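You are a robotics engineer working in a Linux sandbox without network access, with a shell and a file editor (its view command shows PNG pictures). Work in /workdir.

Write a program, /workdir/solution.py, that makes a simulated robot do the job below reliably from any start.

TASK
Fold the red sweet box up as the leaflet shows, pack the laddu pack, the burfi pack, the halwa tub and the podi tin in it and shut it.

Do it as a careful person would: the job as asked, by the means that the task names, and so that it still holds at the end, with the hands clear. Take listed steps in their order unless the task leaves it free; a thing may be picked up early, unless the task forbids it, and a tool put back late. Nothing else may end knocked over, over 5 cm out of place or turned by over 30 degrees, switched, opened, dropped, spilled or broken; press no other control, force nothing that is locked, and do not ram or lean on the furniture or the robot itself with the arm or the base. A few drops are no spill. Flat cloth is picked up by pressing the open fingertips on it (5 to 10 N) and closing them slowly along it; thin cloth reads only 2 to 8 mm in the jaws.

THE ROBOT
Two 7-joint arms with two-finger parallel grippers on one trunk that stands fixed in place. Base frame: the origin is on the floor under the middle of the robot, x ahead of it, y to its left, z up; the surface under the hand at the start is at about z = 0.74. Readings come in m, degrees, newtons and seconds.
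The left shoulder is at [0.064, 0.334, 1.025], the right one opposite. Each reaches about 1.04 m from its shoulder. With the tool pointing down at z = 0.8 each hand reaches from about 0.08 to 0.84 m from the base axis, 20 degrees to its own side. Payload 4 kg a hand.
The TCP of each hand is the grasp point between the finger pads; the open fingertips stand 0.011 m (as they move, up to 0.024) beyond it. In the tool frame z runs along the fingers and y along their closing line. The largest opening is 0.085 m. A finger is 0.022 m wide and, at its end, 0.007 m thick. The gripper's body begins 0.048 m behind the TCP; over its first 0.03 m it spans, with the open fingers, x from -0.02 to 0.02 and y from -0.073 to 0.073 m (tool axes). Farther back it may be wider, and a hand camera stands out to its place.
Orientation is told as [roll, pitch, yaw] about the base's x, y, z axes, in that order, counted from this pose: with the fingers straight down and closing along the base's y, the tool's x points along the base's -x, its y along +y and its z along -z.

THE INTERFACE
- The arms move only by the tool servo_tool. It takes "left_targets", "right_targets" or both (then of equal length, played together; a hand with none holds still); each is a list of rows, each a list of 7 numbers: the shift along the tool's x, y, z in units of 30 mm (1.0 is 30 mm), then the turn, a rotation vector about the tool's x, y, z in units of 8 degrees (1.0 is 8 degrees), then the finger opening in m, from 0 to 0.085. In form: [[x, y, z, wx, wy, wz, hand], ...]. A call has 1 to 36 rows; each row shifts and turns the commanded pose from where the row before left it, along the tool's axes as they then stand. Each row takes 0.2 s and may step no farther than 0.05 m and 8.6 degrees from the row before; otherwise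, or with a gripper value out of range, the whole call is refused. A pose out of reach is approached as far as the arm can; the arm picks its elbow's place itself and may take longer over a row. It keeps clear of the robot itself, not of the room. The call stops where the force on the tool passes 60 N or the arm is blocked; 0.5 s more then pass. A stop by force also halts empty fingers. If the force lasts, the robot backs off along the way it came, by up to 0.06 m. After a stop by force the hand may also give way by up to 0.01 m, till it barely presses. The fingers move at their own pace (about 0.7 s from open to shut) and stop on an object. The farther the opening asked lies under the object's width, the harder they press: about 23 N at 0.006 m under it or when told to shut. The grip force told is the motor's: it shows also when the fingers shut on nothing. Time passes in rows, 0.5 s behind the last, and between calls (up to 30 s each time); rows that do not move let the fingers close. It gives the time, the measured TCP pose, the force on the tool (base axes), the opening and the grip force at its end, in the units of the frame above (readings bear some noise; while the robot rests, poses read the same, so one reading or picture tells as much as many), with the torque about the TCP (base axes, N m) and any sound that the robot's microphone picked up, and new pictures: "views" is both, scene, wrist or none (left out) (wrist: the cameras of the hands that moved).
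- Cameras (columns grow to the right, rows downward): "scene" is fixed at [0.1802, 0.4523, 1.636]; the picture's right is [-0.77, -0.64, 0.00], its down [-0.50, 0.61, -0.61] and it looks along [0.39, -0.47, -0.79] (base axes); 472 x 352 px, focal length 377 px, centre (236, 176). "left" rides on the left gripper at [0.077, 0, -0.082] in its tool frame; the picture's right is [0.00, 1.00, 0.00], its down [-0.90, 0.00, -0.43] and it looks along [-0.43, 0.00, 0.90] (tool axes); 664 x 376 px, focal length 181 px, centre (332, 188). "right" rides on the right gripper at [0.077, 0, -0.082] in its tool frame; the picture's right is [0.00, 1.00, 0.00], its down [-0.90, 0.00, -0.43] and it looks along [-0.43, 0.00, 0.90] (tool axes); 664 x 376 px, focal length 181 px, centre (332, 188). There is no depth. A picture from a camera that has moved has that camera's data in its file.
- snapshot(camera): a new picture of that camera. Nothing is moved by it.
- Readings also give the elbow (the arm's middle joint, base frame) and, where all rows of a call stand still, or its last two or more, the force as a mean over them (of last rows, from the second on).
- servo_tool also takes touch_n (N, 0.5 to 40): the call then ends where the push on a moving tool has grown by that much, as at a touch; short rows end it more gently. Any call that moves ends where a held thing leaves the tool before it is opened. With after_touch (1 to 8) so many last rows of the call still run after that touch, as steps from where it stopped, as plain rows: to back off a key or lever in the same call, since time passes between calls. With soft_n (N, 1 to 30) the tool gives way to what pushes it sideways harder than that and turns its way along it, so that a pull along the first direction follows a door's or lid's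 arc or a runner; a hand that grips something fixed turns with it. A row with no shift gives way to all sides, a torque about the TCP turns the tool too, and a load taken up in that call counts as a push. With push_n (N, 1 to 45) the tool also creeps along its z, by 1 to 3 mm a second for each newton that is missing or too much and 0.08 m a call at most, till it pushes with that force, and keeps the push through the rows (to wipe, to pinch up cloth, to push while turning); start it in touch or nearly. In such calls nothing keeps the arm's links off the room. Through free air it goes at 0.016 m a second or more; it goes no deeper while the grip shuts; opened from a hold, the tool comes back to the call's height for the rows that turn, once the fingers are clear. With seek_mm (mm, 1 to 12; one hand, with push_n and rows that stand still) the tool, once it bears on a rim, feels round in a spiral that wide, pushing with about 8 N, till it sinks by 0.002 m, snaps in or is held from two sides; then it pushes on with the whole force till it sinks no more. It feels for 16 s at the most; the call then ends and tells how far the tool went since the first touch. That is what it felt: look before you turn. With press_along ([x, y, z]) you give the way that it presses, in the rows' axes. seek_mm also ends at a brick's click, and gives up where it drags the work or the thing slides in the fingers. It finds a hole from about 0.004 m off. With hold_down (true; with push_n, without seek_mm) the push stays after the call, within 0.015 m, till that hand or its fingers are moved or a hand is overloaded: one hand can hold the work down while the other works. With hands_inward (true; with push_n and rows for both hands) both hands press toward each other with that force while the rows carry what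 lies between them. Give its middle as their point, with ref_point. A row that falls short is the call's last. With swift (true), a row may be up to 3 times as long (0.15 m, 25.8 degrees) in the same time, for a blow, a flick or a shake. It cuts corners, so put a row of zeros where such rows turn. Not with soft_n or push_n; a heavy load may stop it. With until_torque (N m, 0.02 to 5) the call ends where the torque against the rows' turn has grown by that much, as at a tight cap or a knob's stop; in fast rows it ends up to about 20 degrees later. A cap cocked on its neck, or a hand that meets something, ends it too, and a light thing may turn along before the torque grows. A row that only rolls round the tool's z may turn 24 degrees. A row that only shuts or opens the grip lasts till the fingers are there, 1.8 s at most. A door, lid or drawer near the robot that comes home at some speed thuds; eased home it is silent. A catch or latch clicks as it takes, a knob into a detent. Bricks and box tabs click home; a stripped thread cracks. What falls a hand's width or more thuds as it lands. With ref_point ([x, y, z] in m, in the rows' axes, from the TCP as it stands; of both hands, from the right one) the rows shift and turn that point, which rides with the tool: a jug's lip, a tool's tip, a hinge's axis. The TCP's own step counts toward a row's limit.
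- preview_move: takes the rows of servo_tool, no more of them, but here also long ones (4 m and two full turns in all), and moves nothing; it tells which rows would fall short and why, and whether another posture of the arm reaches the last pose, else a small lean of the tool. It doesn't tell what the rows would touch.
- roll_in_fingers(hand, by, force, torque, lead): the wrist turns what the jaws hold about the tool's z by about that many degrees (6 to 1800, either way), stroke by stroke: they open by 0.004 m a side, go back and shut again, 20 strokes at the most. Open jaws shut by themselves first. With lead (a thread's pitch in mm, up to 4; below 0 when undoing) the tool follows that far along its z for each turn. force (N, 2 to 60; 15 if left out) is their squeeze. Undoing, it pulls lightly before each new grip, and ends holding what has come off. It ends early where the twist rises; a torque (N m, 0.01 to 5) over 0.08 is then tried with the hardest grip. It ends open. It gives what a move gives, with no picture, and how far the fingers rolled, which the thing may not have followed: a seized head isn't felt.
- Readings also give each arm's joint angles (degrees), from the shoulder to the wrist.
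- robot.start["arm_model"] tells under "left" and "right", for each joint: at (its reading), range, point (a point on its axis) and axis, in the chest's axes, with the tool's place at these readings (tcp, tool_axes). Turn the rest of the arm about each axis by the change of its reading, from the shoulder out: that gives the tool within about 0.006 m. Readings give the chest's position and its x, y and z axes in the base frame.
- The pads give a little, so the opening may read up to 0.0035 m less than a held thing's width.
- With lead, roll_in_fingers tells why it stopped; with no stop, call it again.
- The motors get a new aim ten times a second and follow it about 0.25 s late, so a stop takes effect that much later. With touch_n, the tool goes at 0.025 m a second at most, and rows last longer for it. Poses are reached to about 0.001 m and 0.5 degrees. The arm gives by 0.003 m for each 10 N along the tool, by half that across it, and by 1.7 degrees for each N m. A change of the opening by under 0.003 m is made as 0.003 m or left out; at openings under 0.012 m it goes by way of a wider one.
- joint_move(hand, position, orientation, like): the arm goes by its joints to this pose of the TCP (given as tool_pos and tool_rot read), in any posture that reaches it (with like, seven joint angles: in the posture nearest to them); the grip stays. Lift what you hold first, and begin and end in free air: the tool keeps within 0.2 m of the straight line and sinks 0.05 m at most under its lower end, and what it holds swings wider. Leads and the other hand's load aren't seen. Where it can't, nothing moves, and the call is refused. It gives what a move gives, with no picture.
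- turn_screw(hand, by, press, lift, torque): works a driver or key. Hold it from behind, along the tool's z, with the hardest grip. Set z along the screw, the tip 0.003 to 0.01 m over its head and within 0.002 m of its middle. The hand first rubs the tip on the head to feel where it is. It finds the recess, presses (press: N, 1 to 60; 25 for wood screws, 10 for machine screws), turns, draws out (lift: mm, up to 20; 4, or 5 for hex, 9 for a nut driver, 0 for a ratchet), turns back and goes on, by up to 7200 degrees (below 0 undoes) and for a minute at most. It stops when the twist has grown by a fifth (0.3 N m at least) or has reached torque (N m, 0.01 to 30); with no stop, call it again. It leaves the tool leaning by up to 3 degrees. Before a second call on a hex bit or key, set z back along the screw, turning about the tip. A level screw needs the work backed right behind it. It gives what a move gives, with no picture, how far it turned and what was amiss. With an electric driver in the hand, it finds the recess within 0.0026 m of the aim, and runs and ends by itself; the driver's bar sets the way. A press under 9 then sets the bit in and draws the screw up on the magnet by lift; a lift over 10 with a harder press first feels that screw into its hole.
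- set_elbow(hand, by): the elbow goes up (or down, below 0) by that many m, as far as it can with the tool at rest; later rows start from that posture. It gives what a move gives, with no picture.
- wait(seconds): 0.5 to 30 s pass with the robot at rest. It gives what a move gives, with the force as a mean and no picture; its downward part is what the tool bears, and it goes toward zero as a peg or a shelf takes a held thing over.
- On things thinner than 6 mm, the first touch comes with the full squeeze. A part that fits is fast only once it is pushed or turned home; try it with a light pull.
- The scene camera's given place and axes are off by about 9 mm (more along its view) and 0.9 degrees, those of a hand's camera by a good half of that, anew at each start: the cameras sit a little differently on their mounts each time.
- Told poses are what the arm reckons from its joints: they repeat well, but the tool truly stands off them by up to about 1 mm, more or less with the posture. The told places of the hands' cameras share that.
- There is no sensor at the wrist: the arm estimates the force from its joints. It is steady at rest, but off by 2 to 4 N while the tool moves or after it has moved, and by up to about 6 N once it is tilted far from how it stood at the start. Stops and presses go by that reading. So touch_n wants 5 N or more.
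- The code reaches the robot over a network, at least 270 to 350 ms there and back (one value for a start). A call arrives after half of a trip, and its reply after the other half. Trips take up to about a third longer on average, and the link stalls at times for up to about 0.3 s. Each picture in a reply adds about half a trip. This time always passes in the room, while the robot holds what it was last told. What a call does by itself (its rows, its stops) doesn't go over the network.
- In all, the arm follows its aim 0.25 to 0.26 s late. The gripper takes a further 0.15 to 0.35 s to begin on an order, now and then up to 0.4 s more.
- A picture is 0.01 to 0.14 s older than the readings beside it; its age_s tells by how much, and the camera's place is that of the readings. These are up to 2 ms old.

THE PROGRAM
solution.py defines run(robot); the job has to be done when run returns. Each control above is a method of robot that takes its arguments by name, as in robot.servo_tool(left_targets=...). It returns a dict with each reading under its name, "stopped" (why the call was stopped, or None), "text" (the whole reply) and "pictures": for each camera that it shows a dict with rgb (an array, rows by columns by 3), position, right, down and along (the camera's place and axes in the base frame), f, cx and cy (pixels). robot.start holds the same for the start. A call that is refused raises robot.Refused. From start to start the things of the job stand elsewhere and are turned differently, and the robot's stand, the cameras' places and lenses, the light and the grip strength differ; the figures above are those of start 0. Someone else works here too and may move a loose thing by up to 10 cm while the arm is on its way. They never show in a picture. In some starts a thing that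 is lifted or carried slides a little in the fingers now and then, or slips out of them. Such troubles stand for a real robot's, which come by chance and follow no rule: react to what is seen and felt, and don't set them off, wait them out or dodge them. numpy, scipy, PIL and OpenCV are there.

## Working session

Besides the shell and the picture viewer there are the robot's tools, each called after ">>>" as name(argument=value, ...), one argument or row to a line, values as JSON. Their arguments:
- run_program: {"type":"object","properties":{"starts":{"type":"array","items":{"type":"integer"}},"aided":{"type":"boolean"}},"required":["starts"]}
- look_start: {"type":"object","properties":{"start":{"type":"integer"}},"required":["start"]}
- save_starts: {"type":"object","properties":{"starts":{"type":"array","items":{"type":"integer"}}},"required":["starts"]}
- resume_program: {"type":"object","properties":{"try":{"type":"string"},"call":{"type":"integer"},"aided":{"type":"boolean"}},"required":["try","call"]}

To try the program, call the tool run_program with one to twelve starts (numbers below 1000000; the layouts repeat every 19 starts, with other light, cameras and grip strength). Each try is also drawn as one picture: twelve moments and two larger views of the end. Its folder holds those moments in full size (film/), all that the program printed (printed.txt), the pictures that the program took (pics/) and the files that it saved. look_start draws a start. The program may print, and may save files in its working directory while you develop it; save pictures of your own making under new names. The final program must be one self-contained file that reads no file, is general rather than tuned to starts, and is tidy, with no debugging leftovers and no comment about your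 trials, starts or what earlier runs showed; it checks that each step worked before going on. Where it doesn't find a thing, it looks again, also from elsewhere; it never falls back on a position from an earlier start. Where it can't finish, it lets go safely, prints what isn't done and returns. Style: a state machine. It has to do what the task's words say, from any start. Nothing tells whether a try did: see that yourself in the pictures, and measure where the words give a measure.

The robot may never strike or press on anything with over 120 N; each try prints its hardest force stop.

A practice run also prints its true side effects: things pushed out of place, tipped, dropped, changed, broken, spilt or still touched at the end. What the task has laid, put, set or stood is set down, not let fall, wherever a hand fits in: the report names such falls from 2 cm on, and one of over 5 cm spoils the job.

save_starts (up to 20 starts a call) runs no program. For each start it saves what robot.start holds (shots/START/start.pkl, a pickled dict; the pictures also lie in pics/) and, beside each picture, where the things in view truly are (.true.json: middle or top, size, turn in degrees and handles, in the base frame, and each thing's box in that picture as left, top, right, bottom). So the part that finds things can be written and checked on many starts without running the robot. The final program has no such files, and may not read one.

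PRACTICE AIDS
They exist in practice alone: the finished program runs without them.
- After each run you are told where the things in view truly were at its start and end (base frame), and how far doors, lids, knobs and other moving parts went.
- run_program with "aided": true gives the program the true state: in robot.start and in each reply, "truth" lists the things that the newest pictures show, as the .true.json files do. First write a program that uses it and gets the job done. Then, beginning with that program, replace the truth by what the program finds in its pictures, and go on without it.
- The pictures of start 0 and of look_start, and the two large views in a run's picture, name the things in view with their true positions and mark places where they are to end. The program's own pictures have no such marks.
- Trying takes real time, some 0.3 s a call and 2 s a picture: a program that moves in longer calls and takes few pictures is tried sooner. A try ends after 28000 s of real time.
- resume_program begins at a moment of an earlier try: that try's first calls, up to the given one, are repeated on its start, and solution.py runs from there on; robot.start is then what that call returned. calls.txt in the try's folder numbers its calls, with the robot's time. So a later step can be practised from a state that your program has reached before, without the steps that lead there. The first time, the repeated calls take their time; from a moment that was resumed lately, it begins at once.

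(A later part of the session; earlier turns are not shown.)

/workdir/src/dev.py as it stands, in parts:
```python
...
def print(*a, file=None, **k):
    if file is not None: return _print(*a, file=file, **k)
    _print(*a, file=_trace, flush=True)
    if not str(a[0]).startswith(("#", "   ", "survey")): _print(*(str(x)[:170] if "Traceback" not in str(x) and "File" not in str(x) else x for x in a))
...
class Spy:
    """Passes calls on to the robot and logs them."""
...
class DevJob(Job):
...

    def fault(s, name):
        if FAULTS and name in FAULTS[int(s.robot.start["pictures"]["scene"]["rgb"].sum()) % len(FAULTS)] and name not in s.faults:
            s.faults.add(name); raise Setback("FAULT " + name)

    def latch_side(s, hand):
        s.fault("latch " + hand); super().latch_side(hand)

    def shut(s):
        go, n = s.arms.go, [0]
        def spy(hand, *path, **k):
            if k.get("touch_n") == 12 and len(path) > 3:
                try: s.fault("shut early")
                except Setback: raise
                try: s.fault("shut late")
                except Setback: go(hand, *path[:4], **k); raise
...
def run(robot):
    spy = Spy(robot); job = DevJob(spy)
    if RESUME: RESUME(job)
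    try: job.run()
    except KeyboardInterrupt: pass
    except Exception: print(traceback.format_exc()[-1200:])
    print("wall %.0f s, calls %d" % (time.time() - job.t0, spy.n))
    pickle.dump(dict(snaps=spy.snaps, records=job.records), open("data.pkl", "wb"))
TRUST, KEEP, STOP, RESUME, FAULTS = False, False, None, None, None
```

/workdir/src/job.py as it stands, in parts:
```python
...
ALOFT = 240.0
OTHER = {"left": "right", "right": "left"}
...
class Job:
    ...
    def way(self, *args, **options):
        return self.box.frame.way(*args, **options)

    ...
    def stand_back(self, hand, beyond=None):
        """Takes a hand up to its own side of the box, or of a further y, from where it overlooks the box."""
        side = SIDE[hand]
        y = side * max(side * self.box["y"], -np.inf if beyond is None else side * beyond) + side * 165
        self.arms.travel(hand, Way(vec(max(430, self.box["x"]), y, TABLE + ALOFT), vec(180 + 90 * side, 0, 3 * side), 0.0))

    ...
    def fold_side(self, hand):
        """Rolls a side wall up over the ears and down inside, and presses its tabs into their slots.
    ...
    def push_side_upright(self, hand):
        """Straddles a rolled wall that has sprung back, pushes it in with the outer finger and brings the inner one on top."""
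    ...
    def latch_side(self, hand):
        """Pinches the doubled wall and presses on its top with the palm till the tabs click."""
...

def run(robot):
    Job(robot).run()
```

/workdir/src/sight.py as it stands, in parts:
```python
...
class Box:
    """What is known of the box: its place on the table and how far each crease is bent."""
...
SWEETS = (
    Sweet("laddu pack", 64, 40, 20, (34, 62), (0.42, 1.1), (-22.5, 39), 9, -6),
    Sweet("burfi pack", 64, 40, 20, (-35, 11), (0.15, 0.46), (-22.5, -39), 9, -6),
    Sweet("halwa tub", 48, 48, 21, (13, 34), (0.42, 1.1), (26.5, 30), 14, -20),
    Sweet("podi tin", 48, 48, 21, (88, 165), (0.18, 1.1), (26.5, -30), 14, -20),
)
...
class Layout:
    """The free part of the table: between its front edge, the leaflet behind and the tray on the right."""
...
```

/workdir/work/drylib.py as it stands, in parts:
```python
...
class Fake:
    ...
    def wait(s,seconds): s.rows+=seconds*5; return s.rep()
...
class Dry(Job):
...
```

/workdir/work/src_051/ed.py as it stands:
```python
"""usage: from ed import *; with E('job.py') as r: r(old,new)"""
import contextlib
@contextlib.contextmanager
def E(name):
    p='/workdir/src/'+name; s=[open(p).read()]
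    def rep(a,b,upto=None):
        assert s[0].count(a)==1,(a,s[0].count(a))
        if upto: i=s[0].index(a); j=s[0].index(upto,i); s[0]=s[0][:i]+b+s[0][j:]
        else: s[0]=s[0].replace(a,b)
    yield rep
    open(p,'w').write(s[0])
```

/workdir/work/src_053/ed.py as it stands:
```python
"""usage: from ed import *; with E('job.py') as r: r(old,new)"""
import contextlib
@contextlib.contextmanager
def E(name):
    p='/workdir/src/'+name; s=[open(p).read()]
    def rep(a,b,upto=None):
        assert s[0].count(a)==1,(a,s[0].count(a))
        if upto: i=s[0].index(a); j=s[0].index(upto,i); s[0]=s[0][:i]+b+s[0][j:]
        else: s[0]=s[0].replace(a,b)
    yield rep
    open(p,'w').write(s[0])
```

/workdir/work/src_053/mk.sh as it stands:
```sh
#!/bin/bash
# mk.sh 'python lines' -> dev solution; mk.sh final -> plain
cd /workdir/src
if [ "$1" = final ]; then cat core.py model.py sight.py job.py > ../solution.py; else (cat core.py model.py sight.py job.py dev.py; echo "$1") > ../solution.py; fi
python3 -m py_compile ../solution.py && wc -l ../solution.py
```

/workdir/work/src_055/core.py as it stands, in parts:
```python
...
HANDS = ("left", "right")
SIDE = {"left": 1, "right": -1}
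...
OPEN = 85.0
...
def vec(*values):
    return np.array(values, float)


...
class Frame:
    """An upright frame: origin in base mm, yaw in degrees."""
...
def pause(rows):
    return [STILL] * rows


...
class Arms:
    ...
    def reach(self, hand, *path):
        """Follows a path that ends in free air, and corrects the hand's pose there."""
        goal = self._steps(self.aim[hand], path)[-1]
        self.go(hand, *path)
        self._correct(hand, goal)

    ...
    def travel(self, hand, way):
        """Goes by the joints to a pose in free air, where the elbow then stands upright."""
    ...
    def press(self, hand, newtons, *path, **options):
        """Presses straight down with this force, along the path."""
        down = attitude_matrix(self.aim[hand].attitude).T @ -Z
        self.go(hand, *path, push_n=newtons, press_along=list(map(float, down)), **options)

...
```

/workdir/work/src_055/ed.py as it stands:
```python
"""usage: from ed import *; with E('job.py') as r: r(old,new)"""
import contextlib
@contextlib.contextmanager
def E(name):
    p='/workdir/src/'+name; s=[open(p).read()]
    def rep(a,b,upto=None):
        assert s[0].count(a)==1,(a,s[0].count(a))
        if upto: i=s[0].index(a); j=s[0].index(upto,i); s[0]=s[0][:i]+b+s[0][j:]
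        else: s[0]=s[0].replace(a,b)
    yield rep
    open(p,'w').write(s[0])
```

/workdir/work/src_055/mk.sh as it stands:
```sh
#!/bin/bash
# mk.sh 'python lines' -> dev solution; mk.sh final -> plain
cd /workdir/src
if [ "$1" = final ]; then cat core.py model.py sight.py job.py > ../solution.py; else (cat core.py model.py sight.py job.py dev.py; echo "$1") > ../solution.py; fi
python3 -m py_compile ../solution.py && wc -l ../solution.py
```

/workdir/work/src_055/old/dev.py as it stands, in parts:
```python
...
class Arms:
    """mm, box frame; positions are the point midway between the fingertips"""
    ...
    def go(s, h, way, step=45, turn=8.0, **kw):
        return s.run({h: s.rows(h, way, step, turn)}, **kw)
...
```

```bash
cd /workdir; ls runs | tail -12; diff <(cat work/src_055/{core,model,sight,job}.py) <(cat src/{core,model,sight,job}.py) | head -120; tail -3 solution.py; grep -n -A14 "def push_side_upright" src/job.py
```

```text
055_start5
055_start6
056_start38
056_start39
056_start40
056_start41
056_start42
056_start45
056_start47
056_start49
056_start53
056_start55
326a327
> TUCK_AT_REST = 66.0
469c470
<         """The angles of the creases that the latched side walls keep."""
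---
>         """The angles that are not fitted: those that the latched side walls keep, and the bent tuck flap's, which hardly shows."""
470a472,473
>         if self["tuck"] > 50:
>             angles["tuck"] = TUCK_AT_REST if self["lid"] < 75 else 89.0
700a704,708
> def largest_part(mask):
>     _, parts, stats, _ = cv2.connectedComponentsWithStats(mask.astype(np.uint8), connectivity=4)
>     return parts == 1 + stats[1:, cv2.CC_STAT_AREA].argmax()
> 
> 
712,714c720,722
<         free = cv2.morphologyEx(cv2.morphologyEx(free, cv2.MORPH_OPEN, np.ones((3, 3))), cv2.MORPH_CLOSE, np.ones((3, 3)))
<         _, parts, stats, _ = cv2.connectedComponentsWithStats(free, connectivity=4)
<         free = parts == 1 + stats[1:, cv2.CC_STAT_AREA].argmax()
---
>         for operation in (cv2.MORPH_OPEN, cv2.MORPH_CLOSE):
>             free = cv2.morphologyEx(free, operation, np.ones((3, 3)))
>         free = largest_part(free)
721c729
<         blocked = self.cells[~free & (self.cells[..., 0] > self.edge + 300)]
---
>         blocked = self.cells[largest_part(~free & (self.cells[..., 0] > self.edge + 380))]
791c799
<             Step("fold the tuck flap", self.fold_tuck, bent({"tuck": 25}), "near", combinations({"tuck": range(-6, 120, 8)})),
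---
>             Step("fold the tuck flap", self.fold_tuck, bent({"tuck": 50}), "near"),
795c803
<                  combinations({"lid": (-14, 0, 15, 30, 45, 60, 70, 80, 91), "tuck": (65, 77, 89, 105)})),
---
>                  combinations({"lid": (-14, 0, 15, 30, 45, 60, 70, 80, 91), "tuck": (TUCK_AT_REST, 89)})),
920,921c928,931
<         before = self.box
<         if not self.measure(self.views()) or np.linalg.norm(self.box.frame.to_base(Y * 100) - before.frame.to_base(Y * 100)) > 8:
---
>         """Where its outline fits poorly, the box is taken to lie at the place that suits the pictures best."""
>         before, views = self.box, self.views()
>         now = self.box if self.measure(views) else before.search(views, 130, 40).fit(views)[0]
>         if np.linalg.norm(now.frame.to_base(Y * 100) - before.frame.to_base(Y * 100)) > 8:
1096c1106,1110
<         if not 1.5 < self.arms.grip("left", 0) < 7:
---
>         self.arms.grip("left", 0)
>         self.check_flap_held("left")
> 
>     def check_flap_held(self, hand):
>         if not 1.5 < self.arms.gap(hand) < 7:
1277c1291
<         for _ in range(8):
---
>         for cycle in range(9):
1280c1294
<             if arms.gap(hand) > 10.8:
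---
>             if arms.gap(hand) > 10.8 or cycle % 3 == 2:
1339,1340c1353,1354
<         if not 1.5 < arms.grip(hand, 0) < 7:
<             raise Setback("the tuck flap is not between the fingers")
---
>         arms.grip(hand, 0)
>         self.check_flap_held(hand)
1343a1358,1359
>         self.check_flap_held(hand)
>         self.box = self.box.but({"tuck": TUCK_AT_REST})
1371c1387
<             first = curl(rest, min(55, self.box["tuck"] - 10), 60.0, 20)
---
>             first = curl(rest, TUCK_AT_REST - 11, 60.0, 20)
    pickle.dump(dict(snaps=spy.snaps, records=job.records), open("data.pkl", "wb"))
TRUST, KEEP, STOP, RESUME, FAULTS = False, False, None, None, None
FAULTS=[("latch right","shut early"),("latch left","shut late")]
500:    def push_side_upright(self, hand):
501-        """Straddles a rolled wall that has sprung back, pushes it in with the outer finger and brings the inner one on top."""
502-        side = SIDE[hand]
503-
504-        def outer_finger(v, z, lean=(-28, 0), opening=OPEN, speed=8):
505-            return self.way((20, side * v, z), (180, lean[0], side * lean[1]), opening, speed, (-11, -side * opening / 2))
506-
507-        self.arms.travel(hand, self.way((0, side * 200, ALOFT), (180, 0, 0), OPEN))
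508-        self.arms.reach(hand, outer_finger(200, 130, (-12, 0), speed=None), outer_finger(165, 110, speed=20))
509-        self.arms.go(hand, outer_finger(160, 25), outer_finger(130, 34), outer_finger(108, 44), outer_finger(102, 44, (-28, 24)),
510-                     outer_finger(102, 44, (-28, 24), 46.0), *pause(4))
511-
512-    def roll_side(self, hand):
513-        arms, side = self.arms, SIDE[hand]
514-        out, upright, spot = (0, side), (180, 0, 0), (0, side * 8)
```

```bash
cd /workdir/src; python3 - <<'E'
from ed import *
with E('job.py') as r:
    r('''    def push_side_upright(self, hand):''','''    def push_side_upright(self, hand):
        """Rolls a wall in that has sprung back: one finger rides over the inner wall while the other pushes the outer one."""
        side = SIDE[hand]

        def jaws(inner, outer, lean, speed=4):
            (v, z), (across, drop) = (vec(*inner) + outer) / 2, (vec(*outer) - inner) * (1, -1)
            attitude = (180, lean, side * math.degrees(math.atan2(drop, across)))
            return self.way((-lean * 0.7, side * v, z), attitude, math.hypot(across, drop), speed, (-11, 0))

        self.arms.travel(hand, self.way((0, side * 220, ALOFT), (180, 0, 0), OPEN))
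        self.arms.reach(hand, jaws((185, 72), (269, 72), 0, None))
        self.arms.go(hand, jaws((147, 73), (227, 48), -6, 8), jaws((111, 77), (184, 35), -12, 8), jaws((72, 77), (144, 33), -12, 8),
                     jaws((66, 72), (125, 36), -18), jaws((63, 66), (108, 43), -24), jaws((60, 62), (102, 44), -28), *pause(4))

''',upto='    def roll_side')
with E('dev.py') as r:
    r('''    def fault(s, name):
        if FAULTS and name in FAULTS[int(s.robot.start["pictures"]["scene"]["rgb"].sum()) % len(FAULTS)] and name not in s.faults:
''','''    def fault(s, name):
        if FAULTS and name in FAULTS[len(FAULTS) > 1 and int(s.robot.start["pictures"]["scene"]["rgb"].sum()) % len(FAULTS)] and name not in s.faults:
''')
    r('''        s.fault("latch " + hand); super().latch_side(hand)
''','''        s.fault("latch " + hand)
        def stall(*a, **k):
            try: s.fault("stall " + hand)
            except Setback: s.arms.wait(25); raise
            return Arms.press(s.arms, *a, **k)
        s.arms.press = stall
        try: super().latch_side(hand)
        finally: del s.arms.press
''')
    r('''def run(robot):
    spy = Spy(robot); job = DevJob(spy)
''','''def resume(job, path, call):
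    rec = [r for r in pickle.load(open(path, "rb"))["records"] if r.get("n") == call][-1]
    job.box, job.sites, job.shown = Box(**rec["state"]), rec["sites"], {}
    job.layout = Layout.__new__(Layout); vars(job.layout).update(rec["layout"])
    job.sweets = {w: Frame(*rec["sweets"][w.name]) for w in SWEETS if w.name in rec["sweets"]}
    job.packed = {w for w in SWEETS if w.name in rec["packed"]}; job.laid = set(job.packed)
    for h in HANDS: job.cameras[h].mount = rec["mounts"][h]
    job.steps = job.steps[[x.name for x in job.steps].index(rec["task"]):]
    job.survey = lambda: None; job.robot.n = call


def run(robot):
    spy = Spy(robot)
    if RESUME:
        spy.start = dict(robot.start); spy.start.update({"arm_model": ARM[0], "chest position": ARM[1]})
    job = DevJob(spy)
''')
    r('''    if RESUME: RESUME(job)
''','''    if RESUME: resume(job, *RESUME)
''')
E
cat > res.sh <<'E'
#!/bin/bash
# res.sh RUN CALL 'extra python'
cd /workdir/src
N=$(( ${1##*start} % 19 ))
./mk.sh "RESUME=('/workdir/runs/$1/data.pkl',$2); _s=pickle.load(open('/workdir/shots/$N/start.pkl','rb')); ARM=(_s['arm_model'],_s['chest position']); $3"
E
chmod +x res.sh; ls ../shots | tr '\n' ' '; python3 - <<'E'
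import pickle,numpy as np
a=[pickle.load(open(f'/workdir/shots/{n}/start.pkl','rb')) for n in (3,4)]
for s in a: print(s['chest position'], s['arm_model']['left']['at'], s['arm_model']['left']['point'][:2])
E
cd ../work; cat > dry2.py <<'E'
exec(open('/workdir/work/drylib.py').read())
st=pickle.load(open('/workdir/shots/3/start.pkl','rb'))
for hand,x,y in (('right',460,120),('right',460,250),('left',510,90),('left',526,125)):
    r=Fake(st); J=Dry(r); J.box=Box(x=x,y=y,front=80,back=80,**{hand+' outer':50}); r.tag=hand
    J.check_unmoved=lambda:None
    J.stand_back(OTHER[hand]); J.fold_side(hand); print(hand,x,y,{k[1:]:round(float(v[1])) for k,v in r.worst.items()})
E
python3 dry2.py
```

```text
0 1 10 11 12 13 14 15 16 17 18 2 3 4 5 6 7 8 9 [-0.0, 0.0002, 1.0247] [-11.3, 32.65, -48.66, 82.62, 24.73, 75.72, 141.05] [[0.06, 0.33, -0.1284], [0.0589, 0.3353, 0.0]]
[0.0001, 0.0001, 1.0247] [-4.29, 18.1, -21.07, 82.29, 6.48, 80.8, 163.13] [[0.06, 0.33, -0.1284], [0.0596, 0.3354, 0.0]]
right 460 120 {('push_side_upright', 'r.j5'): -183, ('latch_side', 'r.j7'): 211, ('latch_side', 'r.j5'): -265}
right 460 250 {('push_side_upright', 'r.j6'): 4, ('push_side_upright', 'r.j5'): -254, ('push_side_upright', 'r.j7'): 204, ('latch_side', 'r.j7'): 236, ('latch_side', 'r.j5'): -289}
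left 510 90 {('latch_side', 'l.j5'): -214, ('latch_side', 'l.j7'): 183}
left 526 125 {('latch_side', 'l.j5'): -206, ('latch_side', 'l.j7'): 182}
```

```bash
cd /workdir/src; python3 - <<'E'
from ed import *
with E('job.py') as r:
    r('''        def jaws(inner, outer, lean, speed=4):''','''        def jaws(inner, outer, speed=4, lean=0):
            (v, z), (across, drop) = (vec(*inner) + outer) / 2, (vec(*outer) - inner) * (1, -1)
            attitude = (180, lean, side * math.degrees(math.atan2(drop, across)))
            return self.way((-11 - lean, side * v, z), attitude, math.hypot(across, drop), speed, (-11, 0))

        self.arms.travel(hand, self.way((0, side * 220, ALOFT), (180, 0, 0), OPEN))
        self.arms.reach(hand, jaws((185, 72), (269, 72), None))
        self.arms.go(hand, jaws((147, 73), (227, 48), 8), jaws((111, 77), (184, 35), 8), jaws((72, 77), (144, 33), 8),
                     jaws((66, 72), (125, 36)), jaws((63, 66), (108, 43)), jaws((60, 62), (102, 44)), *pause(4),
                     jaws((59, 48), (102, 48)), jaws((59, 47), (102, 47), lean=-28))

''',upto='    def roll_side')
E
cd ../work; python3 dry2.py; cd ../src; ./res.sh 056_start42 271 'STOP="roll the right"'
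```

```text
right 460 120 {}
right 460 250 {}
left 510 90 {('latch_side', 'l.j7'): -183}
left 526 125 {('latch_side', 'l.j7'): -182}
1668 ../solution.py
```

```bash
cd /workdir/src; ./mk.sh 'FAULTS=[("latch right","stall left","shut early"),("stall right","latch left")]'
```

```text
1668 ../solution.py
```

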